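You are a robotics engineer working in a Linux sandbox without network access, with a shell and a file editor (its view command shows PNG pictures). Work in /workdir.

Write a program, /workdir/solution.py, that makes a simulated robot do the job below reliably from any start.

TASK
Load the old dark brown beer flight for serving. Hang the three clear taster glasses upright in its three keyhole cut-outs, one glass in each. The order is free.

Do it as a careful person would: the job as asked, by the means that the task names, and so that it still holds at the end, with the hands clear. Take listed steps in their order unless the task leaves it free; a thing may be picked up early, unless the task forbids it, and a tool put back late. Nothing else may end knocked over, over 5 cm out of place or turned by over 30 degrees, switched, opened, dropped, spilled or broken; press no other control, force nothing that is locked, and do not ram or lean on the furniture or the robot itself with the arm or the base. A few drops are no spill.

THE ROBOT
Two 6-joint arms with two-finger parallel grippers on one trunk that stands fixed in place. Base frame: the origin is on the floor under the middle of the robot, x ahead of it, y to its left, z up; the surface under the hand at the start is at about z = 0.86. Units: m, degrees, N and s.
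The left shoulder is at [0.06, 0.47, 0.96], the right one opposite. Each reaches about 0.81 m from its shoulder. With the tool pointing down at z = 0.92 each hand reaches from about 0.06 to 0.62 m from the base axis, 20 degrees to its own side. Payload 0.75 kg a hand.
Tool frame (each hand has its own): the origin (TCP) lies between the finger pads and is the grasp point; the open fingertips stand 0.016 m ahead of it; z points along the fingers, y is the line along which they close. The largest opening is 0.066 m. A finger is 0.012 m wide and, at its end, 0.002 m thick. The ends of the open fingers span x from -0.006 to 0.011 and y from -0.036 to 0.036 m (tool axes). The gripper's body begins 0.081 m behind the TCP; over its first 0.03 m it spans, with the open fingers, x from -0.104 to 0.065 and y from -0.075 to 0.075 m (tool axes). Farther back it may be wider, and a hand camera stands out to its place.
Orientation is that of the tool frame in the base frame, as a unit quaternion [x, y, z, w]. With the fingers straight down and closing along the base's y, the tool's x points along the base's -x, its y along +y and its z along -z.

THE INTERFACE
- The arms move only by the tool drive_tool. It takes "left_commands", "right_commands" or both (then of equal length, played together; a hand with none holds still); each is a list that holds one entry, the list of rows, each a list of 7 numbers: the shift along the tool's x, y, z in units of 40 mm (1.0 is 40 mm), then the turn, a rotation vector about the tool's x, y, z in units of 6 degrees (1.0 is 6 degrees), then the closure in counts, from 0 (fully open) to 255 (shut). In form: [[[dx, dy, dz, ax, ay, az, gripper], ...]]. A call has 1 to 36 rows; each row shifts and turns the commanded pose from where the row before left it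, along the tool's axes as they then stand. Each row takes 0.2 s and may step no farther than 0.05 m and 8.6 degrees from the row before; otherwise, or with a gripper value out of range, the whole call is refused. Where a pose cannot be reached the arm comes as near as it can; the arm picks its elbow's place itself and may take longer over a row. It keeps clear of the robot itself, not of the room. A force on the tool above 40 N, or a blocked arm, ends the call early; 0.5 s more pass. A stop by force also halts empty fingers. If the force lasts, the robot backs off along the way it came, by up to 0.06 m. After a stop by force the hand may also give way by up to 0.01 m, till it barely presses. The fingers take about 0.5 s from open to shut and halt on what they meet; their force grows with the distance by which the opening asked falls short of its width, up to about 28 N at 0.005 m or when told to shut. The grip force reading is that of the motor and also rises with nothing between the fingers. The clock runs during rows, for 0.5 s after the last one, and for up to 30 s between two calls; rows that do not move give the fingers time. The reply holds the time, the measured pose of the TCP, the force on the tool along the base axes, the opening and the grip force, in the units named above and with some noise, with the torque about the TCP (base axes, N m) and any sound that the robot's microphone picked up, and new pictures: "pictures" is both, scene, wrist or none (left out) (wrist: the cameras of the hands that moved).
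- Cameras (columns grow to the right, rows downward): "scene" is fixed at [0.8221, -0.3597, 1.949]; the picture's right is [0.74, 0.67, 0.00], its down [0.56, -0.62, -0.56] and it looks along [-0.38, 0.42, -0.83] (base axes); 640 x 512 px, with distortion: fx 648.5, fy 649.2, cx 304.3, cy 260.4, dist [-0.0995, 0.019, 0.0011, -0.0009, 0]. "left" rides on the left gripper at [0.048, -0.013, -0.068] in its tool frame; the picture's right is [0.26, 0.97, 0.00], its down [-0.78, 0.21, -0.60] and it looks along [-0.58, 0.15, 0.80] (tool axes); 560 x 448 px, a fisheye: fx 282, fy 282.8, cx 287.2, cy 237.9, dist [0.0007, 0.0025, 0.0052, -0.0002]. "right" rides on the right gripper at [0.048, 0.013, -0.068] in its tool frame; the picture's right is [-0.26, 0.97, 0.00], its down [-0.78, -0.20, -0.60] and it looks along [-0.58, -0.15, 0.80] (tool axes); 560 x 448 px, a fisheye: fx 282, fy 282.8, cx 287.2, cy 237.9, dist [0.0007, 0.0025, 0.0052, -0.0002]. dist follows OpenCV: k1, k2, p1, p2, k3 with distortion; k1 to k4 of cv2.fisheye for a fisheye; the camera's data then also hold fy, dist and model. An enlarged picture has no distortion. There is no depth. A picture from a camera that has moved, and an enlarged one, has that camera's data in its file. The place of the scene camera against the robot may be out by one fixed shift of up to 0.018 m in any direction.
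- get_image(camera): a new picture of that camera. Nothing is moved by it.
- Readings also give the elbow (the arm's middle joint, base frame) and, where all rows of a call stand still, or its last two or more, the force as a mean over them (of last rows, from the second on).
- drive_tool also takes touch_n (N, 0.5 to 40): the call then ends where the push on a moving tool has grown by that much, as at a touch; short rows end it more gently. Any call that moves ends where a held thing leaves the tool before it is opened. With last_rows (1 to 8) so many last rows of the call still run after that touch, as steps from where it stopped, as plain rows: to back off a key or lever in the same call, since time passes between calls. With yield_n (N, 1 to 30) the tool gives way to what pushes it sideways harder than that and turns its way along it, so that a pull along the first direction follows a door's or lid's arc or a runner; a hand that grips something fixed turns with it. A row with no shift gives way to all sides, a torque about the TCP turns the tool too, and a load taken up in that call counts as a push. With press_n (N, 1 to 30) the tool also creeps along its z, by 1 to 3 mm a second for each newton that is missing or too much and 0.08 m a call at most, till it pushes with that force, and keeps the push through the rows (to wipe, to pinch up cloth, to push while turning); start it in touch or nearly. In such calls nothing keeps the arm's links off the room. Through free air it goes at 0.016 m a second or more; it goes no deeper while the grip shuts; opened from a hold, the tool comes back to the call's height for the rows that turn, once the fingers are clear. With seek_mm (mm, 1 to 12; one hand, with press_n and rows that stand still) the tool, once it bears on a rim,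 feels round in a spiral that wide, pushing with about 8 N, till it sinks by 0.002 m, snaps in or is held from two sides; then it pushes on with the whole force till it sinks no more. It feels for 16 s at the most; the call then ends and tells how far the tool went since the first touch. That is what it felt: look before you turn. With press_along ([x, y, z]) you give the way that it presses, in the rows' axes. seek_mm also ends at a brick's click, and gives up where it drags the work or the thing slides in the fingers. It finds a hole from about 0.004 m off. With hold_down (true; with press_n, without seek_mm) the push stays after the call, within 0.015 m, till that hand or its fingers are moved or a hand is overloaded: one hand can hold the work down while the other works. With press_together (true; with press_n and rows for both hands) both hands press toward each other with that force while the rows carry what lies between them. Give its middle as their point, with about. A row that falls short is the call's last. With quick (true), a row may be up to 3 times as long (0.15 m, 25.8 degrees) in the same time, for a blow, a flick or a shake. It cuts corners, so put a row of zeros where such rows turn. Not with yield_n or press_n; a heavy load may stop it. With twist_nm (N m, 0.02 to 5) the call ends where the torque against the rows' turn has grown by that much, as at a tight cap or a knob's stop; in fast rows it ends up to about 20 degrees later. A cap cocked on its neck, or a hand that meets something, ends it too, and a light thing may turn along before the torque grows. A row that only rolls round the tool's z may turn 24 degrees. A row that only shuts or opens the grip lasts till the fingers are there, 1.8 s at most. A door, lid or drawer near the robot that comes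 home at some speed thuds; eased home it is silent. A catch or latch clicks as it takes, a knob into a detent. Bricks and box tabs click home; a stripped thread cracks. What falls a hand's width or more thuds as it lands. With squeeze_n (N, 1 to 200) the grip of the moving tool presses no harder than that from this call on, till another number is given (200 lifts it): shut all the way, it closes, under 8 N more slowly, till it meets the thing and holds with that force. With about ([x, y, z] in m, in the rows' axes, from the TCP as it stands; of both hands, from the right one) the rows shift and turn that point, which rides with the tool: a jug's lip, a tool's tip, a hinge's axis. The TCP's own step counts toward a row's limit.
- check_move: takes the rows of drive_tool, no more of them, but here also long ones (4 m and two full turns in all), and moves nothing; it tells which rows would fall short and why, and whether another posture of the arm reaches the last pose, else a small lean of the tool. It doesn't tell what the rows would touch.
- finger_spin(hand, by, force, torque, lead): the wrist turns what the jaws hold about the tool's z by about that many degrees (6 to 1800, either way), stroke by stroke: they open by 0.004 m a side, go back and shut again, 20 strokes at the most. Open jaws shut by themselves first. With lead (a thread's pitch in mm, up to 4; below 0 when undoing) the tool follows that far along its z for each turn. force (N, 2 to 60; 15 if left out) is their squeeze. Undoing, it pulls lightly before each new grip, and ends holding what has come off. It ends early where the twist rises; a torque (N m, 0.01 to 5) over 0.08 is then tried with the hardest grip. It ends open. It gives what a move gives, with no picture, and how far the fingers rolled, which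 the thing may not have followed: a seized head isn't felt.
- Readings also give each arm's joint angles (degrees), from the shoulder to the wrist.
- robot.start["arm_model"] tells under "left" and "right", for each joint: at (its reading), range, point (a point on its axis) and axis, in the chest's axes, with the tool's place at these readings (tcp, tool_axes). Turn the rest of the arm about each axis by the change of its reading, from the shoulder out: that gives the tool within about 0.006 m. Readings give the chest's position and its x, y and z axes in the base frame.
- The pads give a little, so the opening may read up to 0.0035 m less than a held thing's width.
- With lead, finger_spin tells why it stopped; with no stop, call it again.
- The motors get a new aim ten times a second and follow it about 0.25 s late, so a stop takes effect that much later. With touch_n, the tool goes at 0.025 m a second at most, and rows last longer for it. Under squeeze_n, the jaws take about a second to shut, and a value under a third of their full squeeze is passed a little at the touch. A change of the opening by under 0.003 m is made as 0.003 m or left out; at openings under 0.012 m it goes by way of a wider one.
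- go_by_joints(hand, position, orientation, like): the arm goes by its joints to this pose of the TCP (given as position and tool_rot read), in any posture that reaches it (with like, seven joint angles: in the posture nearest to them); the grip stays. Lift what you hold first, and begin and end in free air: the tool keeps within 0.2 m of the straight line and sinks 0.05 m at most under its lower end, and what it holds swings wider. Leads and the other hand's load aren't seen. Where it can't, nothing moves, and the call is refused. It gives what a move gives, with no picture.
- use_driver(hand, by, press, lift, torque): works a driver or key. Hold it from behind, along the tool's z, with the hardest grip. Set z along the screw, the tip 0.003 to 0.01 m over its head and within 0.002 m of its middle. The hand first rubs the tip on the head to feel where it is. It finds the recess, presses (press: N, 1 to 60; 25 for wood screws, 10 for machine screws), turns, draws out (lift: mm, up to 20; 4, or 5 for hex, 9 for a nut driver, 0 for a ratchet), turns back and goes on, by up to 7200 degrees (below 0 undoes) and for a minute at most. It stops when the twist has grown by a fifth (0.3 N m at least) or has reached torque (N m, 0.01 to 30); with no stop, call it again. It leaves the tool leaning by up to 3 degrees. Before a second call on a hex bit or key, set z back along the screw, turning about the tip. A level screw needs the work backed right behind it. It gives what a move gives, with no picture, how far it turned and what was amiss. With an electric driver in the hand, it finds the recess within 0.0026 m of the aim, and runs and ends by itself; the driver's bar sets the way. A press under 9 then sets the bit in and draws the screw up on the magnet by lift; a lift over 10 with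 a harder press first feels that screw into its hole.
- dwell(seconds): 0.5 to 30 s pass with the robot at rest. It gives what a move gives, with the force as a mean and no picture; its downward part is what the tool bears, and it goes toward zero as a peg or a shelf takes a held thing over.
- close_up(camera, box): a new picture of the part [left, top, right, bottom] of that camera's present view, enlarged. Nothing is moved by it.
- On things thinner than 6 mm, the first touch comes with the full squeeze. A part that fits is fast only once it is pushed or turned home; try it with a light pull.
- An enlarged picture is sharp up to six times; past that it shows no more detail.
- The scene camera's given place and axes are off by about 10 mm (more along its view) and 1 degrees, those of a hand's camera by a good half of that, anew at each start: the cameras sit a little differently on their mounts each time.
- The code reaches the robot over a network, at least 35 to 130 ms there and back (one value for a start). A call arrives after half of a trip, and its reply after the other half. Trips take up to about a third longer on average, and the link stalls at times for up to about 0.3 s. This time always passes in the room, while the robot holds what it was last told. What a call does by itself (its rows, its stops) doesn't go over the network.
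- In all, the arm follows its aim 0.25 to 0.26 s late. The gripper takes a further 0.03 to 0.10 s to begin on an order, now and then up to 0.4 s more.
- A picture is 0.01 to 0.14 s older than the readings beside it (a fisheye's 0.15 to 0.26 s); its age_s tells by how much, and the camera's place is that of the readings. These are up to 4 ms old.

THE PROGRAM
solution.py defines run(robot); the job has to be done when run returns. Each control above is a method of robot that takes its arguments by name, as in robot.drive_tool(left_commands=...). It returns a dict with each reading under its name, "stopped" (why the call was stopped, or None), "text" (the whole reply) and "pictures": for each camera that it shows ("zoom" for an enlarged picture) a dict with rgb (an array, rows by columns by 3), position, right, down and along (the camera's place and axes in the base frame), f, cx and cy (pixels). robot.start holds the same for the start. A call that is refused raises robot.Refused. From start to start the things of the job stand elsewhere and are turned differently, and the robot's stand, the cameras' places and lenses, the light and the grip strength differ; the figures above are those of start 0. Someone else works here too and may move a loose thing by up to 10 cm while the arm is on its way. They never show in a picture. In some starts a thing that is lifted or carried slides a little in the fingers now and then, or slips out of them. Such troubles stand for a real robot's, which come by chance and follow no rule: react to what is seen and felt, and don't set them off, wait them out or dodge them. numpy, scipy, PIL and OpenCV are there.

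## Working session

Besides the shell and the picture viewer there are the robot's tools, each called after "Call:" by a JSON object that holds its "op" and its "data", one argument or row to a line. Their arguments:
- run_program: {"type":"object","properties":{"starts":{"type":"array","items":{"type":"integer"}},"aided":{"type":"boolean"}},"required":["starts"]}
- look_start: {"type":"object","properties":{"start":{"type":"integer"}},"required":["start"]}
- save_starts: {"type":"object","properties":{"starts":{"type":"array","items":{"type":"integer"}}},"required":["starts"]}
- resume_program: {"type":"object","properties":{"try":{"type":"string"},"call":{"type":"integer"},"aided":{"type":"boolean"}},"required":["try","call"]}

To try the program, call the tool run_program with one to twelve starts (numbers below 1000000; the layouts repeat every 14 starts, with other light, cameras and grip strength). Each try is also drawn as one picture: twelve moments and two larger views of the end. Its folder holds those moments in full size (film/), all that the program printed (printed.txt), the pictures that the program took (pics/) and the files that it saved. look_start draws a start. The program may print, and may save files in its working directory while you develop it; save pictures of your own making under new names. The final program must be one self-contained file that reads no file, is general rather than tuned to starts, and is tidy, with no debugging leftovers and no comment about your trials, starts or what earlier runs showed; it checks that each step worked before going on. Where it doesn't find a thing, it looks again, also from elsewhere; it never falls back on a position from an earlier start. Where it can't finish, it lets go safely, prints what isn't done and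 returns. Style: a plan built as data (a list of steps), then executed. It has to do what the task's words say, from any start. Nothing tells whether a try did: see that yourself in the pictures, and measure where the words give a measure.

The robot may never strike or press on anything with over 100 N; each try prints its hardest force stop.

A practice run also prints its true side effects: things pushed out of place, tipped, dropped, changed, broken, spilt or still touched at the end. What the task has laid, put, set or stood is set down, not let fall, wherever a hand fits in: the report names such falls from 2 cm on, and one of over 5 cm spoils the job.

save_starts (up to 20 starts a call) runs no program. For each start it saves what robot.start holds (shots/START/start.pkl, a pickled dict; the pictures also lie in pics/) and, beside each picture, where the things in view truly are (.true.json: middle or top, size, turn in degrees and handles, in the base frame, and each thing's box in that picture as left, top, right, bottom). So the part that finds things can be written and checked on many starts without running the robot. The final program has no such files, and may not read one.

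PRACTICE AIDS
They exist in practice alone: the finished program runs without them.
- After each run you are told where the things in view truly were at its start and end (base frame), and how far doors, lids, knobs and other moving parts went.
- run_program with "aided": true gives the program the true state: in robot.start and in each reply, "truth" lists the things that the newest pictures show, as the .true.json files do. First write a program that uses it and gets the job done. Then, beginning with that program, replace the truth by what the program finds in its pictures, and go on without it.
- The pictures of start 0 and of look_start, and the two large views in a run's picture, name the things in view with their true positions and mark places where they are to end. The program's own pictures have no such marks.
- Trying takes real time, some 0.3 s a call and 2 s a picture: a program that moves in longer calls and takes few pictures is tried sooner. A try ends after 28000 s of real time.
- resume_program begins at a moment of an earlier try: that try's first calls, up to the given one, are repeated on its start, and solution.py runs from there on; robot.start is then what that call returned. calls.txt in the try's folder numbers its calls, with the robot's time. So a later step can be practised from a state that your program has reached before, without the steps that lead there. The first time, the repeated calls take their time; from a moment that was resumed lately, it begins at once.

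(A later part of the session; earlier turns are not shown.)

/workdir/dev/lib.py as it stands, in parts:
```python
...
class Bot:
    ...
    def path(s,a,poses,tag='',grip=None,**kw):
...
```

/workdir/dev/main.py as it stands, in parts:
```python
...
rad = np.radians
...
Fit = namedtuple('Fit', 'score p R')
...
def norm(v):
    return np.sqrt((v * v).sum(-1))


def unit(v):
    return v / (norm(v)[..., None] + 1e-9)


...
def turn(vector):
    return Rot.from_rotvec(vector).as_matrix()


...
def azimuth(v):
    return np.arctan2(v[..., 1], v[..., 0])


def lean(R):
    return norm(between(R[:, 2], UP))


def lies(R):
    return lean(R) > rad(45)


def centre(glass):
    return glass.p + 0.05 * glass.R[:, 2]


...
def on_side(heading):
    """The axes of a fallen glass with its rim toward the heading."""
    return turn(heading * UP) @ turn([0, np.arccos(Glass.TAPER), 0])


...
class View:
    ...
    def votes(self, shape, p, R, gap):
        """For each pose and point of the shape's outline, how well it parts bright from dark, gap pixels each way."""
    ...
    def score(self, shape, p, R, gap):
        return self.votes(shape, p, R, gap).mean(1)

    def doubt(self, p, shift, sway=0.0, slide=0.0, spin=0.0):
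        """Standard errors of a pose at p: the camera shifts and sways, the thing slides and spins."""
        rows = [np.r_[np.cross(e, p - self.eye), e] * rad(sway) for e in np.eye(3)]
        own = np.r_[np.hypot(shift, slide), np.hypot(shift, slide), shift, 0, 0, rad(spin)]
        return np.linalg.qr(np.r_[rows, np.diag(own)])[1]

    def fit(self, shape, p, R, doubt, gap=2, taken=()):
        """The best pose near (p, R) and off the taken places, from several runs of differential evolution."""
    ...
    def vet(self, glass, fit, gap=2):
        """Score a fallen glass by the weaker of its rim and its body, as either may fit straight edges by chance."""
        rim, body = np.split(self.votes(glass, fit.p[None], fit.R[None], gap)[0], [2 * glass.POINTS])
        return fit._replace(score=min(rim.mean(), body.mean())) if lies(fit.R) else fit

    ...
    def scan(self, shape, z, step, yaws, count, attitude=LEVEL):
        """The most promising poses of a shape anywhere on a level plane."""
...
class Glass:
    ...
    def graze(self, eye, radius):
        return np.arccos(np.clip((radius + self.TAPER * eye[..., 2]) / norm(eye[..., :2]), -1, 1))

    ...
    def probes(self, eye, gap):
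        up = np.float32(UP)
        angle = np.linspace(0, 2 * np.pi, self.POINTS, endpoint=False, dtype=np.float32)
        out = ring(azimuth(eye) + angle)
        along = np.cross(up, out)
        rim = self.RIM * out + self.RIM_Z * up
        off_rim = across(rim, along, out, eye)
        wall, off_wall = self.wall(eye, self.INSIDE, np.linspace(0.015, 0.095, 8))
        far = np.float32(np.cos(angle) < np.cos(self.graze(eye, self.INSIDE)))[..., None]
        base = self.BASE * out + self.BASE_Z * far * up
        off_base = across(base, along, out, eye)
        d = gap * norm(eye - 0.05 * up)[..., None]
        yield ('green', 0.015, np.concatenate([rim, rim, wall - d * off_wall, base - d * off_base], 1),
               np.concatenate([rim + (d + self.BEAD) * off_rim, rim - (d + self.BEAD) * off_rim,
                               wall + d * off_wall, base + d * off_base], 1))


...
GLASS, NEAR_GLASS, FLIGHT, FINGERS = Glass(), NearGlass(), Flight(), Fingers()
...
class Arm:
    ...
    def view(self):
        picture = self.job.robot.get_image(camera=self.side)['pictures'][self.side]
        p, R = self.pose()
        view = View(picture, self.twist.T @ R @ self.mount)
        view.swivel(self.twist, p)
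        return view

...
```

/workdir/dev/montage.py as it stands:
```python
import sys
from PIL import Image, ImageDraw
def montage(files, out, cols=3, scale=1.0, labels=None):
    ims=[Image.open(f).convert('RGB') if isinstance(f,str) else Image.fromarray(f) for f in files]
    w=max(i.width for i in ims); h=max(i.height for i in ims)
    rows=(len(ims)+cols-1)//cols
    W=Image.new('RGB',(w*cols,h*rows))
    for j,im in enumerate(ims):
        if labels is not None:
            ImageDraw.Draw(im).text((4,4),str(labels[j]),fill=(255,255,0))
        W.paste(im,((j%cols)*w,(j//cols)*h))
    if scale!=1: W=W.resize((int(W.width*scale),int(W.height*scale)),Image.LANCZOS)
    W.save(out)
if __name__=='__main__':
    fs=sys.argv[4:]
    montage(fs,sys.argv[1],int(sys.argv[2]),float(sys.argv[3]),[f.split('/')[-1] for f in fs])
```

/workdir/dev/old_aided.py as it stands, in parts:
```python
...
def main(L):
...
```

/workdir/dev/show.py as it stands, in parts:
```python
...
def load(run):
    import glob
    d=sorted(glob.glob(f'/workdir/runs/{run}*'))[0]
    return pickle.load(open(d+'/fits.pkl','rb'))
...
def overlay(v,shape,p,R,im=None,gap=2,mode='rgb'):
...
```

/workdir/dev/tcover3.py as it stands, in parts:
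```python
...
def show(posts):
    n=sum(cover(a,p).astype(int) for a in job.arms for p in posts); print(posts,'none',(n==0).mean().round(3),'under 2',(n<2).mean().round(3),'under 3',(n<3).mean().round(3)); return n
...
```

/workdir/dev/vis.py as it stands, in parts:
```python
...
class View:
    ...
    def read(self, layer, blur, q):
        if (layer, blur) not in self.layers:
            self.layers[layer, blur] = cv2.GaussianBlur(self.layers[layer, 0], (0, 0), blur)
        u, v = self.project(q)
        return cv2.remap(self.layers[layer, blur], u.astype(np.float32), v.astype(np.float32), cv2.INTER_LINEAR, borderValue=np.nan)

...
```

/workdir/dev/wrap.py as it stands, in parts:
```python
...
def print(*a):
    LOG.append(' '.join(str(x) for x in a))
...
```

```bash
cd /workdir; cat > dev/v126c.py <<'E'
import sys; sys.path.insert(0,'/workdir/dev')
from sdata import *
import main as M, show
from montage import montage
from scipy.optimize import differential_evolution as de
f=[f for f in show.load('038_start126') if f['n']==42][0]
v=show.view(f); fit=M.Fit(*f['fit'])
def rb(v,fit,gap):
    w=v.votes(M.GLASS,fit[1][None],fit[2][None],gap)[0]; return '%.2f rim %.2f wall %.2f base %.2f hd %4.0f c %s'%(w.mean(),w[:40].mean(),w[40:56].mean(),w[56:].mean(),np.degrees(M.azimuth(fit[2][:,2])),(M.centre(M.Fit(*fit))*1000).round())
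d=M.unit(M.centre(fit)-v.eye); a=M.unit(np.cross(d,M.UP)); b=np.cross(d,a); rim=fit.p+0.1*fit.R[:,2]
def poses(x):
    x=np.atleast_2d(x); R=M.turn(M.rad(x[:,3:])); c=rim+x[:,:3]@np.array([a,b,d])/1000
    return c+R@(fit.p-rim),R@fit.R
ims=[]
for seed in range(3):
    r=de(lambda x:-v.score(M.GLASS,*poses(x.T),3),[(-4,4),(-4,4),(-50,50)]+[(-7,7)]*3,vectorized=True,updating='deferred',popsize=80,maxiter=150,seed=seed,polish=False)
    p,R=poses(r.x); g=(0,p[0],R[0]); print(r.x.round(1),rb(v,g,3),np.degrees(M.lean(R[0])))
    ims.append(show.overlay(v,M.GLASS,p[0],R[0],gap=3,mode='green'))
montage(ims[:1],'/tmp/m.png',1,2,[''])
print(f['picture']['f'],v.size)
E
time python dev/v126c.py
```

```text
[  3.   -1.9 -25.2   0.9   5.   -2.5] 0.54 rim 0.64 wall 0.40 base 0.43 hd -109 c [398.  11. 922.] 81.99871585991329
[  0.9   2.6 -31.5   0.4  -0.7   0.8] 0.54 rim 0.62 wall 0.40 base 0.51 hd -106 c [403.  11. 927.] 83.30712945484117
[  0.9   2.6 -30.5   0.9   0.8   0.6] 0.54 rim 0.61 wall 0.40 base 0.51 hd -106 c [402.  11. 926.] 83.28074575164975
2446.6 [640 512]
real	0m1.685s
user	0m1.489s
sys	0m0.133s
```

View /tmp/m.png

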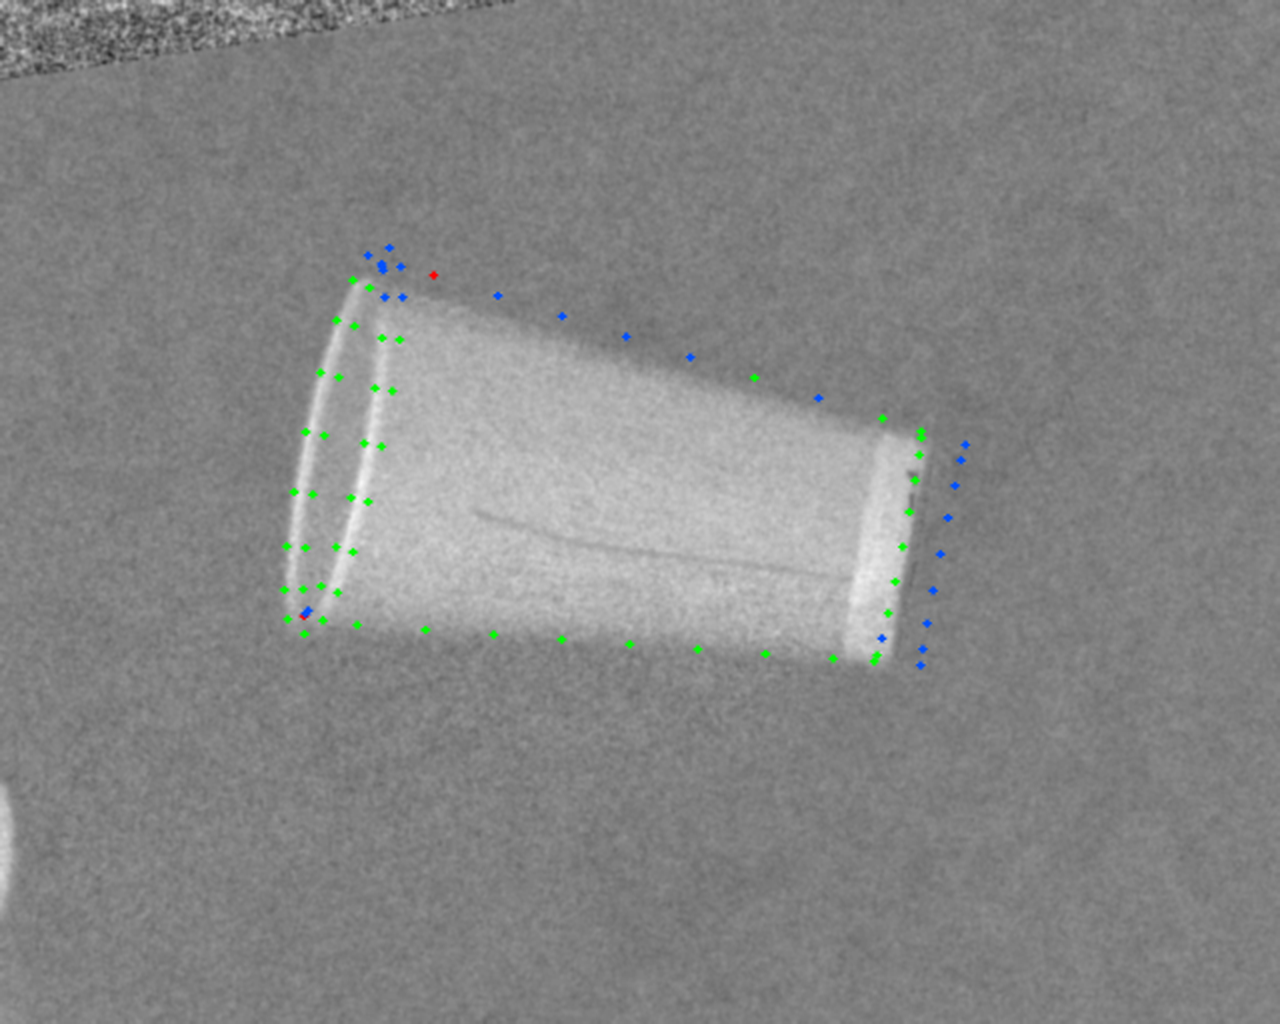

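```bash
cd /workdir; python - <<'E'
s=open('dev/main.py').read()
old="""        far = np.float32(np.cos(angle) < np.cos(self.graze(eye, self.INSIDE)))[..., None]
        base = self.BASE * out + self.BASE_Z * far * up
"""
new="""        far = np.cos(angle) < np.cos(self.graze(eye, self.INSIDE))
        base = self.BASE * out + self.BASE_Z * np.float32(far == (eye[..., 2] > 0))[..., None] * up
"""
assert old in s
open('dev/main.py','w').write(s.replace(old,new))
E
python dev/v126c.py
cat > dev/tly3.py <<'E'
import sys; sys.path.insert(0,'/workdir/dev')
from sdata import *
import main as M, show
np.set_printoptions(precision=2,suppress=True,linewidth=200)
def one(d):
    out=[]
    for f in pickle.load(open(d,'rb')):
        if 'Glass' not in f['shape'] or not M.lies(f['fit'][2]) or f['who']=='see_load' or f['fit'][0]<0.3: continue
        P=f['picture']; cam='hand' if P.get('model')=='fisheye' else 'scene' if 'dist' in P else 'zoom'
        if cam=='scene': continue
        shape=getattr(M,f['shape'])(); view=show.view(f); gap=f['args'][0][0] if f['args'][0] else 2
        fit=view.fit(shape,f['p'],f['R'],f['doubt'],gap)
        T=[t for t in f['truth'] if t['name']=='taster glass' and t['tilt']>45 and M.norm(t['centre']-M.centre(fit))<0.045 ]
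        v=view.votes(shape,fit.p[None],fit.R[None],gap)[0]
        near=min([M.norm(t['centre']-M.centre(fit)) for t in f['truth'] if t['name']=='taster glass']+[9])
        out.append((cam+' '+f['shape'],bool(T),v.mean(),v[:40].mean(),v[40:].mean(),f['fit'][0],fit.p[2]-M.BENCH,near,d.split('/')[1],f['n']))
    return out
from multiprocessing import Pool
R=sum(Pool(2).map(one,sorted(glob.glob('runs/0[23]*/fits.pkl')),1),[])
for key in sorted({r[:2] for r in R}):
    L=[r for r in R if r[:2]==key]; A=np.array([r[2:8] for r in L])
    print(key,len(L))
    ok=abs(A[:,4])<0.045
    weak=A[:,1:3].min(1)
    order=np.argsort(weak*(1 if key[1] else -1))
    k=0
    for i in order:
        if not ok[i] and not key[1]: continue
        print('    total,rim,body,old,z,near',A[i],L[i][8:]); k+=1
        if k>=(16 if key==('hand Glass',True) else 8): break
E
time python dev/tly3.py
```

```text
[-1.6 -0.9 27.3  1.5  3.4 -1.2] 0.74 rim 0.70 wall 0.67 base 0.86 hd -108 c [373.   3. 877.] 83.05907756475224
[-1.6 -0.9 26.7 -0.6 -3.5 -0.3] 0.74 rim 0.70 wall 0.67 base 0.86 hd -108 c [374.   3. 877.] 83.1684386012867
[-1.5 -1.2 27.2  1.7  4.6 -1.6] 0.74 rim 0.70 wall 0.68 base 0.86 hd -108 c [373.   3. 877.] 82.9342194485107
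2446.6 [640 512]
('hand Glass', False) 287
    total,rim,body,old,z,near [0.45 0.41 0.5  0.45 0.02 0.15] ('020_start26', 42)
    total,rim,body,old,z,near [0.47 0.41 0.54 0.47 0.02 0.11] ('020_start26', 27)
    total,rim,body,old,z,near [0.46 0.4  0.52 0.42 0.03 0.26] ('036_start186', 156)
    total,rim,body,old,z,near [0.4  0.41 0.39 0.4  0.01 0.51] ('036_start130', 37)
    total,rim,body,old,z,near [0.41 0.39 0.43 0.41 0.03 0.11] ('038_start126', 409)
    total,rim,body,old,z,near [0.46 0.39 0.53 0.46 0.03 0.34] ('036_start130', 135)
    total,rim,body,old,z,near [0.44 0.39 0.5  0.44 0.03 0.42] ('036_start130', 228)
    total,rim,body,old,z,near [0.39 0.39 0.39 0.37 0.03 0.31] ('036_start161', 40)
('hand Glass', True) 16
    total,rim,body,old,z,near [ 0.32  0.13  0.52  0.32 -0.01  0.03] ('026_start36', 217)
    total,rim,body,old,z,near [ 0.33  0.14  0.54  0.33 -0.01  0.03] ('026_start36', 239)
    total,rim,body,old,z,near [0.37 0.21 0.56 0.38 0.01 0.03] ('026_start36', 129)
    total,rim,body,old,z,near [0.34 0.26 0.44 0.34 0.02 0.02] ('026_start36', 129)
    total,rim,body,old,z,near [0.52 0.28 0.78 0.47 0.01 0.02] ('038_start126', 187)
    total,rim,body,old,z,near [0.53 0.31 0.78 0.48 0.01 0.02] ('038_start126', 409)
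    total,rim,body,old,z,near [0.53 0.32 0.77 0.49 0.01 0.02] ('038_start126', 294)
    total,rim,body,old,z,near [0.42 0.32 0.53 0.42 0.01 0.04] ('026_start36', 43)
    total,rim,body,old,z,near [0.52 0.36 0.7  0.52 0.02 0.02] ('038_start126', 192)
    total,rim,body,old,z,near [0.52 0.38 0.67 0.52 0.01 0.02] ('038_start126', 338)
    total,rim,body,old,z,near [0.52 0.39 0.68 0.52 0.02 0.02] ('038_start126', 77)
    total,rim,body,old,z,near [0.58 0.41 0.78 0.45 0.02 0.01] ('026_start36', 53)
    total,rim,body,old,z,near [0.54 0.41 0.69 0.54 0.02 0.02] ('038_start126', 414)
    total,rim,body,old,z,near [0.55 0.42 0.71 0.55 0.01 0.02] ('038_start126', 376)
    total,rim,body,old,z,near [0.56 0.43 0.7  0.56 0.02 0.02] ('038_start126', 299)
    total,rim,body,old,z,near [0.62 0.45 0.8  0.51 0.02 0.01] ('026_start36', 239)
('hand NearGlass', False) 2
    total,rim,body,old,z,near [ 0.36  0.22  0.43  0.5  -0.01  0.07] ('022_start26', 42)
    total,rim,body,old,z,near [ 0.36  0.21  0.44  0.35 -0.01  0.07] ('022_start26', 28)
('hand NearGlass', True) 62
    total,rim,body,old,z,near [0.47 0.13 0.63 0.46 0.04 0.04] ('022_start26', 35)
    total,rim,body,old,z,near [0.42 0.7  0.29 0.42 0.02 0.01] ('026_start35', 40)
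    total,rim,body,old,z,near [0.45 0.72 0.33 0.45 0.02 0.  ] ('038_start35', 47)
    total,rim,body,old,z,near [0.48 0.74 0.36 0.48 0.03 0.01] ('026_start35', 44)
    total,rim,body,old,z,near [0.43 0.58 0.36 0.43 0.02 0.  ] ('038_start40', 45)
    total,rim,body,old,z,near [0.49 0.76 0.37 0.49 0.03 0.01] ('038_start35', 50)
    total,rim,body,old,z,near [0.49 0.74 0.38 0.49 0.03 0.01] ('038_start35', 52)
    total,rim,body,old,z,near [0.49 0.71 0.38 0.49 0.02 0.01] ('026_start36', 249)
('zoom Glass', False) 65
    total,rim,body,old,z,near [0.52 0.47 0.58 0.39 0.03 0.02] ('036_start117', 132)
    total,rim,body,old,z,near [0.53 0.47 0.6  0.41 0.03 0.02] ('036_start117', 73)
    total,rim,body,old,z,near [0.54 0.44 0.64 0.4  0.03 0.03] ('036_start117', 21)
    total,rim,body,old,z,near [0.5  0.43 0.57 0.45 0.   0.07] ('036_start153', 19)
    total,rim,body,old,z,near [ 0.44  0.4   0.48  0.43 -0.    0.08] ('038_start34', 32)
    total,rim,body,old,z,near [0.4  0.4  0.4  0.48 0.03 0.02] ('036_start130', 20)
    total,rim,body,old,z,near [ 0.42  0.44  0.39  0.43 -0.01  0.08] ('038_start40', 33)
    total,rim,body,old,z,near [ 0.44  0.39  0.51  0.41 -0.    0.07] ('038_start34', 88)
('zoom Glass', True) 35
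    total,rim,body,old,z,near [0.65 0.56 0.74 0.65 0.02 0.02] ('038_start35', 42)
    total,rim,body,old,z,near [0.72 0.81 0.61 0.72 0.02 0.01] ('023_start11', 84)
    total,rim,body,old,z,near [0.73 0.82 0.62 0.74 0.02 0.01] ('021_start11', 130)
    total,rim,body,old,z,near [0.69 0.62 0.77 0.69 0.02 0.02] ('026_start35', 33)
    total,rim,body,old,z,near [0.73 0.83 0.62 0.74 0.02 0.01] ('021_start11', 83)
    total,rim,body,old,z,near [0.74 0.84 0.63 0.75 0.02 0.01] ('021_start11', 71)
    total,rim,body,old,z,near [0.72 0.81 0.63 0.73 0.02 0.01] ('021_start11', 23)
    total,rim,body,old,z,near [0.73 0.82 0.64 0.74 0.02 0.01] ('021_start11', 46)
real	1m32.133s
user	2m29.886s
sys	0m2.688s
```

```bash
cd /workdir; cat > dev/tly4.py <<'E'
import sys; sys.path.insert(0,'/workdir/dev')
from sdata import *
import main as M, show
np.set_printoptions(precision=2,suppress=True,linewidth=200)
def one(d):
    out=[]; seen=set()
    for f in pickle.load(open(d,'rb')):
        P=f['picture']
        if f['who']!='find_glasses' or P.get('model')!='radial' or f['n'] in seen: continue
        seen.add(f['n'])
        T=[t for t in f['truth'] if t['name']=='taster glass' and t['tilt']>45]
        if not T or len(seen)>4: continue
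        view=show.view(f)
        places=list(view.scan(M.GLASS, M.BENCH + M.GLASS.OUTSIDE, 0.008, M.rad(np.arange(0, 360, 10)), 8, M.on_side(0.0)))
        for t in T:
            res=[]
            for k,(p,R) in enumerate(places):
                if M.norm((M.centre(M.Fit(0,p,R))-t['centre'])[:2])<0.06:
                    fit=view.fit(M.GLASS,p,R,view.doubt(p,0.006,0.35,0.002,4))
                    res.append('k%d s=%.2f hd=%.0f e=%.0f'%(k,fit.score,np.degrees(M.azimuth(fit.R[:,2])),1000*M.norm((M.centre(fit)-t['centre'])[:2])))
            out.append((d.split('/')[1],f['n'],res))
    return out
from multiprocessing import Pool
for r in sum(Pool(2).map(one,sorted(glob.glob('runs/0[23]*/fits.pkl')),1),[]): print(r)
E
time python dev/tly4.py
```

```text
('020_start26', 21, ['k0 s=0.60 hd=15 e=10', 'k6 s=0.26 hd=-170 e=14'])
('020_start26', 50, ['k0 s=0.61 hd=16 e=10'])
('020_start26', 58, ['k0 s=0.60 hd=16 e=9', 'k7 s=0.26 hd=-171 e=13'])
('020_start26', 66, ['k0 s=0.61 hd=15 e=10'])
('021_start11', 21, ['k0 s=0.55 hd=164 e=10'])
('021_start11', 33, ['k0 s=0.57 hd=164 e=12'])
('021_start11', 45, ['k0 s=0.58 hd=164 e=12'])
('021_start11', 57, ['k0 s=0.57 hd=164 e=10'])
('022_start26', 18, ['k0 s=0.60 hd=15 e=16', 'k7 s=0.27 hd=-141 e=8'])
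('022_start26', 31, ['k0 s=0.63 hd=15 e=16', 'k7 s=0.28 hd=-141 e=8'])
('022_start26', 38, ['k0 s=0.61 hd=16 e=16', 'k6 s=0.29 hd=-142 e=8'])
('022_start26', 45, ['k0 s=0.61 hd=15 e=15', 'k6 s=0.29 hd=-142 e=9'])
('023_start11', 18, ['k0 s=0.58 hd=165 e=14'])
('023_start11', 83, ['k0 s=0.58 hd=163 e=15'])
('023_start11', 139, ['k0 s=0.57 hd=164 e=16'])
('023_start11', 141, ['k0 s=0.59 hd=163 e=14'])
('024_start26', 18, ['k0 s=0.60 hd=15 e=9'])
('026_start34', 31, ['k0 s=0.72 hd=11 e=7', 'k7 s=0.25 hd=-137 e=13'])
('026_start35', 32, ['k0 s=0.62 hd=-84 e=19', 'k3 s=0.36 hd=99 e=11'])
('026_start36', 32, ['k4 s=0.63 hd=44 e=12'])
('026_start36', 118, ['k3 s=0.61 hd=44 e=12'])
('026_start36', 201, ['k2 s=0.58 hd=44 e=11', 'k7 s=0.28 hd=-130 e=11'])
('026_start36', 223, ['k2 s=0.60 hd=44 e=11', 'k6 s=0.30 hd=-123 e=9'])
('026_start40', 32, ['k0 s=0.61 hd=-62 e=11'])
('038_start126', 32, ['k0 s=0.55 hd=-110 e=8', 'k7 s=0.30 hd=79 e=1'])
('038_start126', 151, ['k0 s=0.54 hd=-108 e=7', 'k5 s=0.30 hd=78 e=4'])
('038_start126', 262, ['k2 s=0.57 hd=-109 e=7', 'k5 s=0.28 hd=77 e=10'])
('038_start126', 300, ['k2 s=0.56 hd=-110 e=8'])
('038_start162', 32, ['k0 s=0.63 hd=-124 e=16', 'k2 s=0.30 hd=58 e=14'])
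('038_start34', 31, ['k0 s=0.72 hd=11 e=7'])
('038_start35', 32, ['k0 s=0.64 hd=-81 e=20', 'k1 s=0.39 hd=105 e=9'])
('038_start40', 32, ['k0 s=0.61 hd=-61 e=11'])
real	0m44.047s
user	1m22.408s
sys	0m1.987s
```

```bash
cd /workdir; cat > dev/tly5.py <<'E'
import sys; sys.path.insert(0,'/workdir/dev')
from sdata import *
import main as M, show
np.set_printoptions(precision=2,suppress=True,linewidth=200)
def one(d):
    out=[]; F=[f for f in pickle.load(open(d,'rb')) if f['who']=='sharpen']
    for n in sorted({f['n'] for f in F}):
        G=[f for f in F if f['n']==n]
        if len(G)<2: continue
        st=[f for f in G if not M.lies(f['R'])][0]; ly=[f for f in G if M.lies(f['R'])][0]
        view=show.view(ly); fit=view.vet(M.GLASS,view.fit(M.GLASS,ly['p'],ly['R'],ly['doubt'],3),3)
        T=[t for t in st['truth'] if t['name']=='taster glass' and t['tilt']<20 and M.norm((t['centre']-M.centre(M.Fit(*st['fit'])))[:2])<0.03]
        if T: out.append((round(float(st['fit'][0]-fit.score),2),round(float(st['fit'][0]),2),round(float(fit.score),2),d.split('/')[1],n))
    return out
from multiprocessing import Pool
R=sorted(sum(Pool(2).map(one,sorted(glob.glob('runs/0[23]*/fits.pkl')),1),[]))
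print(len(R))
for r in R[:12]: print(r)
E
time python dev/tly5.py; cat dev/tcand.py | head -60
```

```text
49
(0.15, 0.62, 0.47, '036_start117', 73)
(0.15, 0.62, 0.47, '036_start117', 132)
(0.21, 0.65, 0.44, '036_start117', 21)
(0.24, 0.51, 0.27, '036_start172', 97)
(0.24, 0.73, 0.49, '036_start186', 91)
(0.27, 0.45, 0.19, '036_start130', 123)
(0.29, 0.52, 0.23, '036_start172', 156)
(0.32, 0.72, 0.4, '036_start130', 20)
(0.33, 0.58, 0.24, '036_start161', 126)
(0.33, 0.59, 0.26, '036_start161', 123)
(0.33, 0.59, 0.26, '036_start161', 183)
(0.33, 0.61, 0.28, '036_start117', 19)
import sys; sys.path.insert(0,'/workdir/dev')
from sdata import *
import main as M
def votes(v,shape,p,R,gap):
    eye=((v.eye-p)@R)[None,None].astype(np.float32); out=[]
    for layer,c,b,d in shape.probes(eye,gap/v.picture['f']):
        L=cv2.GaussianBlur(v.layers[layer],(0,0),0.6*gap)
        ub,ud=(v.pixels(x[0]@R.T+p).astype(np.float32) for x in (b,d))
        out.append(np.nan_to_num(np.tanh((cv2.remap(L,ub[None,:,0],ub[None,:,1],cv2.INTER_LINEAR,borderValue=np.nan)-cv2.remap(L,ud[None,:,0],ud[None,:,1],cv2.INTER_LINEAR,borderValue=np.nan))/c))[0])
    return np.concatenate(out)
def one(d):
    v=M.View(pic(d['f']),d['shift']); assert v.layers['green'].dtype==np.float32
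    places=[*v.scan(M.GLASS, M.BENCH, 0.005, [0.0], 8),*v.scan(M.GLASS, M.BENCH + M.GLASS.OUTSIDE, 0.008, M.rad(np.arange(0, 360, 10)), 8, M.on_side(0.0))]
    out=[]
    for k,(p,R) in enumerate(places):
        f=v.fit(M.GLASS,p,R,v.doubt(p,0.006,0.35,0.002,4))
        hit=[i for i,g in enumerate(d['G']) if v.in_line(M.centre(f),g+[0,0,0.05])]
        out.append(dict(rank=k%8,lies=M.lies(f.R),score=float(f.score),p=f.p,R=f.R,hit=hit[0] if hit else None,votes=votes(v,M.GLASS,f.p,f.R,2),uv=v.pixels(M.centre(f))))
    return out
if __name__=='__main__':
    from multiprocessing import Pool
    D=pickle.load(open('/tmp/sdata.pkl','rb')); R=Pool(2).map(one,D,1); pickle.dump(R,open(sys.argv[1],'wb'))
real	0m14.987s
user	0m25.587s
sys	0m1.280s
```

```bash
cd /workdir; cp dev/main.py dev/main_v14.py; cat dev/stub.py; touch dev/KNOCK; cp dev/stub.py solution.py
```

```text
import sys; sys.path.insert(0,'/workdir/dev')
from wrap import run
```

Call:
{"op": "run_program", "data": {
  "starts": [126,57,58,59,62,65],
  "aided": true
}}

```text
start 126: the program ran to its end; ended at 597 s after 283 calls; force stops 0; side effects: none; picture: runs/039_start126/film.png
truly, at the start (base frame, m): taster glass middle [0.443, 0.336, 0.913], turned 38.0 degrees; old beer flight first keyhole top [0.602, 0.19, 0.906], turned -90.0 degrees; taster glass middle [0.394, 0.067, 0.913], turned 132.0 degrees; old beer flight second keyhole top [0.602, 0.1, 0.906], turned -90.0 degrees; taster glass middle [0.457, -0.13, 0.913], turned -159.0 degrees; old beer flight third keyhole top [0.601, 0.01, 0.906], turned -90.0 degrees; small-headed carriage bolt middle [0.575, -0.033, 0.917], turned -90.0 degrees; grimy carriage bolt middle [0.577, 0.235, 0.917], turned -90.0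 degrees; old beer flight middle [0.633, 0.1, 0.959], turned -90.0 degrees; top tool drawer middle [0.452, 0.069, 0.713], slid to 0.0 (shut 0.0, open 0.36); grimy carriage bolt middle [0.691, -0.025, 0.917], turned -90.0 degrees
truly, at the end (base frame, m): taster glass middle [0.6, 0.19, 0.962], turned -134.0 degrees; old beer flight first keyhole top [0.601, 0.19, 0.906], turned -90.0 degrees; taster glass middle [0.6, 0.099, 0.96], turned 28.0 degrees; old beer flight second keyhole top [0.601, 0.1, 0.906], turned -90.0 degrees; taster glass middle [0.601, 0.01, 0.963], turned -39.0 degrees; old beer flight third keyhole top [0.601, 0.01, 0.906], turned -90.0 degrees
truly, parts that move: top tool drawer slides from 0 (shut) to 360 (open) mm: 0 at the start, 0 to 0 on the way, 0 at the end; top supply drawer slides from 0 (shut) to 360 (open) mm: 0 at the start, 0 to 0 on the way, 0 at the end; first toolbox latch turns from 0 (shut) to 80 (open) degrees: -0 at the start, -0 to -0 on the way, -0 at the end; second toolbox latch turns from 0 (shut) to 80 (open) degrees: -0 at the start, -0 to -0 on the way, -0 at the end; middle tool drawer slides from 0 (shut) to 360 (open) mm: 0 at the start, 0 to 0 on the way, 0 at the end; toolbox handle turns from 0 (shut) to 90 (open) degrees: -0 at the start, -0 to -0 on the way, -0 at the end; toolbox lid turns from 0 (shut) to 100 (open) degrees: -0 at the start, -0 to -0 on the way, -0 at the end; work light button slides from 0 (shut) to 2 (open) mm: -0 at the start, -0 to -0 on the way, -0 at the end
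KNOCK [0.4 0.1 0.9] 242
NOW [([0.443, 0.336, 0.913], 0), ([0.344, 0.013, 0.887], 83), ([0.457, -0.13, 0.913], 0)]
STEP pick_up right #42
#283 Done: a glass hangs in each of the three keyholes.

start 57: the program ran to its end; ended at 161 s after 72 calls; force stops 0; side effects: glass tipped; glass is still touched; picture: runs/039_start57/film.png
truly, at the start (base frame, m): taster glass middle [0.35, 0.194, 0.913], turned -177.0 degrees; old beer flight first keyhole top [0.552, 0.24, 0.906], turned -90.0 degrees; taster glass middle [0.414, -0.008, 0.913], turned 177.0 degrees; old beer flight second keyhole top [0.552, 0.15, 0.906], turned -90.0 degrees; taster glass middle [0.406, -0.144, 0.913], turned -101.0 degrees; old beer flight third keyhole top [0.551, 0.06, 0.906], turned -90.0 degrees; grimy carriage bolt middle [0.527, 0.285, 0.917], turned -90.0 degrees; old beer flight middle [0.583, 0.15, 0.959], turned -90.0 degrees; small-headed carriage bolt middle [0.525, 0.017, 0.917], turned -90.0 degrees; grimy carriage bolt middle [0.643, 0.283, 0.917], turned -90.0 degrees; top tool drawer middle [0.402, 0.119, 0.713], slid to 0.0 (shut 0.0, open 0.36); grimy carriage bolt middle [0.641, 0.025, 0.917], turned -90.0 degrees; oak flight board middle [0.58, -0.35, 0.975], turned -90.0 degrees; first toolbox latch middle [0.756, 0.212, 0.958], turned to -0.0 degrees (shut 0.0, open 80.0); assembly cradle middle [0.58, -0.35, 0.912], turned -90.0 degrees
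truly, at the end (base frame, m): taster glass middle [0.35, 0.194, 0.913], turned -177.0 degrees; old beer flight first keyhole top [0.552, 0.24, 0.906], turned -90.0 degrees; taster glass middle [0.414, -0.008, 0.913], turned 177.0 degrees; old beer flight second keyhole top [0.552, 0.15, 0.906], turned -90.0 degrees; taster glass middle [0.333, -0.148, 0.887], turned -88.0 degrees; old beer flight third keyhole top [0.551, 0.06, 0.906], turned -90.0 degrees; small-headed carriage bolt middle [0.525, 0.017, 0.917], turned -90.0 degrees; assembly cradle middle [0.58, -0.35, 0.912], turned -90.0 degrees; oak flight board middle [0.58, -0.35, 0.975], turned -90.0 degrees; grimy carriage bolt middle [0.641, 0.025, 0.917], turned -90.0 degrees; top supply drawer middle [0.402, -0.499, 0.713], slid to 0.0 (shut 0.0, open 0.36); old beer flight middle [0.583, 0.15, 0.959], turned -90.0 degrees; sandpaper strip middle [0.713, 0.009, 0.86], its own corners [[0.707, 0.069, 0.86], [0.68, -0.042, 0.86], [0.719, -0.052, 0.861], [0.746, 0.06, 0.86]], 100% lying open; sanding block middle [0.708, -0.35, 0.875], turned -87.0 degrees; new carriage bolt middle [0.54, -0.525, 0.868], turned -90.0 degrees
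truly, parts that move: top tool drawer slides from 0 (shut) to 360 (open) mm: 0 at the start, 0 to 0 on the way, 0 at the end; first toolbox latch turns from 0 (shut) to 80 (open) degrees: -0 at the start, -0 to -0 on the way, -0 at the end; top supply drawer slides from 0 (shut) to 360 (open) mm: 0 at the start, 0 to 0 on the way, 0 at the end; second toolbox latch turns from 0 (shut) to 80 (open) degrees: -0 at the start, -0 to -0 on the way, -0 at the end
KNOCK [ 0.4 -0.1  0.9] 184
NOW [([0.35, 0.194, 0.913], 0), ([0.414, -0.008, 0.913], 0), ([0.333, -0.147, 0.887], 83)]
STEP pick_up left #41
#55 Looking again, because the left arm cannot reach that far.
#56 Looking again, because the left arm cannot reach that far.
#57 Looking again, because the left arm cannot reach that far.
#58 Looking again, because the left arm cannot reach that far.
#59 Looking again, because the left arm cannot reach that far.
#60 Looking again, because the left arm cannot reach that far.
#61 Looking again, because the left arm cannot reach that far.
#62 Looking again, because the left arm cannot reach that far.
#63 Looking again, because the left arm cannot reach that far.
#64 Looking again, because the left arm cannot reach that far.
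#65 Looking again, because the left arm cannot reach that far.
#66 Looking again, because the left arm cannot reach that far.
#67 Looking again, because the left arm cannot reach that far.
#68 Looking again, because the left arm cannot reach that far.
#69 Looking again, because the left arm cannot reach that far.
#70 Looking again, because the left arm cannot reach that far.
#71 Looking again, because the left arm cannot reach that far.
#72 Looking again, because the left arm cannot reach that far.
#72 Not done: 3 of the three keyholes got no glass.

start 58: the program ran to its end; ended at 566 s after 254 calls; force stops 0; side effects: none; picture: runs/039_start58/film.png
truly, at the start (base frame, m): taster glass middle [0.418, 0.3, 0.913], turned 177.0 degrees; old beer flight first keyhole top [0.552, 0.14, 0.906], turned -90.0 degrees; taster glass middle [0.284, 0.005, 0.913], turned 82.0 degrees; old beer flight second keyhole top [0.552, 0.05, 0.906], turned -90.0 degrees; taster glass middle [0.403, -0.218, 0.913], turned -111.0 degrees; old beer flight third keyhole top [0.551, -0.04, 0.906], turned -90.0 degrees; grimy carriage bolt middle [0.527, 0.184, 0.917], turned -90.0 degrees; small-headed carriage bolt middle [0.525, -0.083, 0.917], turned -90.0 degrees; old beer flight middle [0.583, 0.05, 0.959], turned -90.0 degrees; grimy carriage bolt middle [0.643, 0.183, 0.917], turned -90.0 degrees; grimy carriage bolt middle [0.641, -0.075, 0.917], turned -90.0 degrees; top tool drawer middle [0.402, 0.019, 0.713], slid to 0.0 (shut 0.0, open 0.36)
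truly, at the end (base frame, m): taster glass middle [0.552, 0.14, 0.959], turned -178.0 degrees; old beer flight first keyhole top [0.552, 0.14, 0.906], turned -90.0 degrees; taster glass middle [0.552, 0.049, 0.96], turned 156.0 degrees; old beer flight second keyhole top [0.552, 0.049, 0.906], turned -90.0 degrees; taster glass middle [0.552, -0.041, 0.962], turned -109.0 degrees; old beer flight third keyhole top [0.552, -0.041, 0.906], turned -90.0 degrees
truly, parts that move: top tool drawer slides from 0 (shut) to 360 (open) mm: 0 at the start, 0 to 0 on the way, 0 at the end; top supply drawer slides from 0 (shut) to 360 (open) mm: 0 at the start, 0 to 0 on the way, 0 at the end; first toolbox latch turns from 0 (shut) to 80 (open) degrees: -0 at the start, -0 to -0 on the way, -0 at the end; second toolbox latch turns from 0 (shut) to 80 (open) degrees: -0 at the start, -0 to -0 on the way, -0 at the end; toolbox handle turns from 0 (shut) to 90 (open) degrees: -0 at the start, -0 to -0 on the way, -0 at the end; toolbox lid turns from 0 (shut) to 100 (open) degrees: -0 at the start, -0 to -0 on the way, -0 at the end; work light button slides from 0 (shut) to 2 (open) mm: -0 at the start, -0 to -0 on the way, -0 at the end; computer power button slides from 0 (shut) to 2 (open) mm: -0 at the start, -0 to -0 on the way, -0 at the end
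KNOCK [0.3 0.  0.9] 8
NOW [([0.418, 0.3, 0.913], 0), ([0.357, 0.009, 0.887], 83), ([0.403, -0.218, 0.913], 0)]
STEP pick_up left #43
  #62 LINE stopped in row 17 (left hand): the held thing left the tool; the commanded pose is now the measured one
#62 Looking again, because the left arm was stopped: stopped in row 17 (left hand): the held thing left the tool; the commanded pose is now the measured one.
#63 Looking again, because the glass is no longer in the fingers.
#254 Done: a glass hangs in each of the three keyholes.

start 59: the program ran to its end; ended at 650 s after 291 calls; force stops 0; side effects: none; picture: runs/039_start59/film.png
truly, at the start (base frame, m): taster glass middle [0.447, 0.275, 0.913], turned -80.0 degrees; old beer flight first keyhole top [0.602, 0.19, 0.906], turned -90.0 degrees; taster glass middle [0.346, -0.038, 0.913], turned -55.0 degrees; old beer flight second keyhole top [0.602, 0.1, 0.906], turned -90.0 degrees; taster glass middle [0.424, -0.195, 0.913], turned -130.0 degrees; old beer flight third keyhole top [0.601, 0.01, 0.906], turned -90.0 degrees; small-headed carriage bolt middle [0.575, -0.033, 0.917], turned -90.0 degrees; grimy carriage bolt middle [0.577, 0.234, 0.917], turned -90.0 degrees; old beer flight middle [0.633, 0.1, 0.959], turned -90.0 degrees; top tool drawer middle [0.452, 0.069, 0.713], slid to 0.0 (shut 0.0, open 0.36); grimy carriage bolt middle [0.691, -0.025, 0.917], turned -90.0 degrees; grimy carriage bolt middle [0.693, 0.233, 0.917], turned -90.0 degrees
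truly, at the end (base frame, m): taster glass middle [0.6, 0.19, 0.963], turned -90.0 degrees; old beer flight first keyhole top [0.603, 0.19, 0.906], turned -90.0 degrees; taster glass middle [0.602, 0.1, 0.961], turned -105.0 degrees; old beer flight second keyhole top [0.603, 0.1, 0.906], turned -90.0 degrees; taster glass middle [0.603, 0.01, 0.963], turned -162.0 degrees; old beer flight third keyhole top [0.603, 0.01, 0.906], turned -90.0 degrees
truly, parts that move: top tool drawer slides from 0 (shut) to 360 (open) mm: 0 at the start, 0 to 0 on the way, 0 at the end; top supply drawer slides from 0 (shut) to 360 (open) mm: 0 at the start, 0 to 0 on the way, 0 at the end; work light button slides from 0 (shut) to 2 (open) mm: -0 at the start, -0 to -0 on the way, -0 at the end; second toolbox latch turns from 0 (shut) to 80 (open) degrees: -0 at the start, -0 to -0 on the way, -0 at the end; first toolbox latch turns from 0 (shut) to 80 (open) degrees: -0 at the start, -0 to -0 on the way, -0 at the end; middle tool drawer slides from 0 (shut) to 360 (open) mm: 0 at the start, 0 to 0 on the way, 0 at the end; toolbox handle turns from 0 (shut) to 90 (open) degrees: -0 at the start, -0 to -0 on the way, -0 at the end; toolbox lid turns from 0 (shut) to 100 (open) degrees: -0 at the start, -0 to -0 on the way, -0 at the end
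KNOCK [ 0.3 -0.   0.9] 37
NOW [([0.447, 0.275, 0.913], 0), ([0.394, 0.012, 0.887], 83), ([0.424, -0.195, 0.913], 0)]
STEP pick_up left #42
#150 Looking again, because the glass is not where it was.
#291 Done: a glass hangs in each of the three keyholes.

start 62: the program ran to its end; ended at 662 s after 320 calls; force stops 0; side effects: none; picture: runs/039_start62/film.png
truly, at the start (base frame, m): taster glass middle [0.353, 0.251, 0.913], turned 91.0 degrees; old beer flight first keyhole top [0.602, 0.14, 0.906], turned -90.0 degrees; taster glass middle [0.405, -0.016, 0.913], turned 45.0 degrees; old beer flight second keyhole top [0.602, 0.05, 0.906], turned -90.0 degrees; taster glass middle [0.425, -0.202, 0.913], turned -117.0 degrees; old beer flight third keyhole top [0.601, -0.04, 0.906], turned -90.0 degrees; grimy carriage bolt middle [0.577, 0.184, 0.917], turned -90.0 degrees; small-headed carriage bolt middle [0.575, -0.083, 0.917], turned -90.0 degrees; old beer flight middle [0.633, 0.05, 0.959], turned -90.0 degrees; top tool drawer middle [0.452, 0.019, 0.713], slid to 0.0 (shut 0.0, open 0.36); grimy carriage bolt middle [0.693, 0.183, 0.917], turned -90.0 degrees
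truly, at the end (base frame, m): taster glass middle [0.605, 0.14, 0.961], turned 96.0 degrees; old beer flight first keyhole top [0.605, 0.14, 0.906], turned -91.0 degrees; taster glass middle [0.603, 0.049, 0.96], turned -76.0 degrees; old beer flight second keyhole top [0.603, 0.05, 0.906], turned -91.0 degrees; taster glass middle [0.602, -0.04, 0.963], turned -116.0 degrees; old beer flight third keyhole top [0.602, -0.04, 0.906], turned -91.0 degrees
truly, parts that move: top tool drawer slides from 0 (shut) to 360 (open) mm: 0 at the start, 0 to 0 on the way, 0 at the end; top supply drawer slides from 0 (shut) to 360 (open) mm: 0 at the start, 0 to 0 on the way, 0 at the end; second toolbox latch turns from 0 (shut) to 80 (open) degrees: -0 at the start, -0 to -0 on the way, -0 at the end; first toolbox latch turns from 0 (shut) to 80 (open) degrees: -0 at the start, -0 to -0 on the way, -0 at the end; middle tool drawer slides from 0 (shut) to 360 (open) mm: 0 at the start, 0 to 0 on the way, 0 at the end; work light button slides from 0 (shut) to 2 (open) mm: -0 at the start, -0 to -0 on the way, -0 at the end; toolbox handle turns from 0 (shut) to 90 (open) degrees: -0 at the start, -0 to -0 on the way, -0 at the end; toolbox lid turns from 0 (shut) to 100 (open) degrees: -0 at the start, -0 to -0 on the way, -0 at the end
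KNOCK [ 0.4 -0.   0.9] 116
NOW [([0.353, 0.251, 0.913], 0), ([0.396, 0.057, 0.887], 83), ([0.425, -0.202, 0.913], 0)]
STEP pick_up left #42
#96 Looking again, because the glass is not where it was.
#320 Done: a glass hangs in each of the three keyholes.

start 65: the program ran to its end; ended at 632 s after 295 calls; force stops 0; side effects: none; picture: runs/039_start65/film.png
truly, at the start (base frame, m): taster glass middle [0.421, 0.355, 0.913], turned -115.0 degrees; old beer flight first keyhole top [0.602, 0.24, 0.906], turned -90.0 degrees; taster glass middle [0.393, 0.137, 0.913], turned -82.0 degrees; old beer flight second keyhole top [0.602, 0.15, 0.906], turned -90.0 degrees; taster glass middle [0.484, -0.03, 0.913], turned 0.0 degrees; old beer flight third keyhole top [0.601, 0.06, 0.906], turned -90.0 degrees; small-headed carriage bolt middle [0.575, 0.017, 0.917], turned -90.0 degrees; grimy carriage bolt middle [0.577, 0.284, 0.917], turned -90.0 degrees; old beer flight middle [0.633, 0.15, 0.959], turned -90.0 degrees; grimy carriage bolt middle [0.691, 0.025, 0.917], turned -90.0 degrees; top tool drawer middle [0.452, 0.119, 0.713], slid to 0.0 (shut 0.0, open 0.36)
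truly, at the end (base frame, m): taster glass middle [0.6, 0.24, 0.963], turned 20.0 degrees; old beer flight first keyhole top [0.602, 0.24, 0.906], turned -90.0 degrees; taster glass middle [0.601, 0.149, 0.96], turned -101.0 degrees; old beer flight second keyhole top [0.602, 0.15, 0.906], turned -90.0 degrees; taster glass middle [0.6, 0.06, 0.963], turned -119.0 degrees; old beer flight third keyhole top [0.601, 0.06, 0.906], turned -90.0 degrees
truly, parts that move: top tool drawer slides from 0 (shut) to 360 (open) mm: 0 at the start, 0 to 0 on the way, 0 at the end; top supply drawer slides from 0 (shut) to 360 (open) mm: 0 at the start, 0 to 0 on the way, 0 at the end; first toolbox latch turns from 0 (shut) to 80 (open) degrees: -0 at the start, -0 to -0 on the way, -0 at the end; second toolbox latch turns from 0 (shut) to 80 (open) degrees: -0 at the start, -0 to -0 on the way, -0 at the end; middle tool drawer slides from 0 (shut) to 360 (open) mm: 0 at the start, 0 to 0 on the way, 0 at the end; work light button slides from 0 (shut) to 2 (open) mm: -0 at the start, -0 to -0 on the way, -0 at the end; toolbox handle turns from 0 (shut) to 90 (open) degrees: -0 at the start, -0 to -0 on the way, -0 at the end; toolbox lid turns from 0 (shut) to 100 (open) degrees: -0 at the start, -0 to -0 on the way, -0 at the end
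KNOCK [0.4 0.1 0.9] 67
NOW [([0.421, 0.355, 0.913], 0), ([0.447, 0.184, 0.887], 83), ([0.484, -0.03, 0.913], 0)]
STEP pick_up left #43
#156 Looking again, because the glass is not where it was.
#295 Done: a glass hangs in each of the three keyholes.
```

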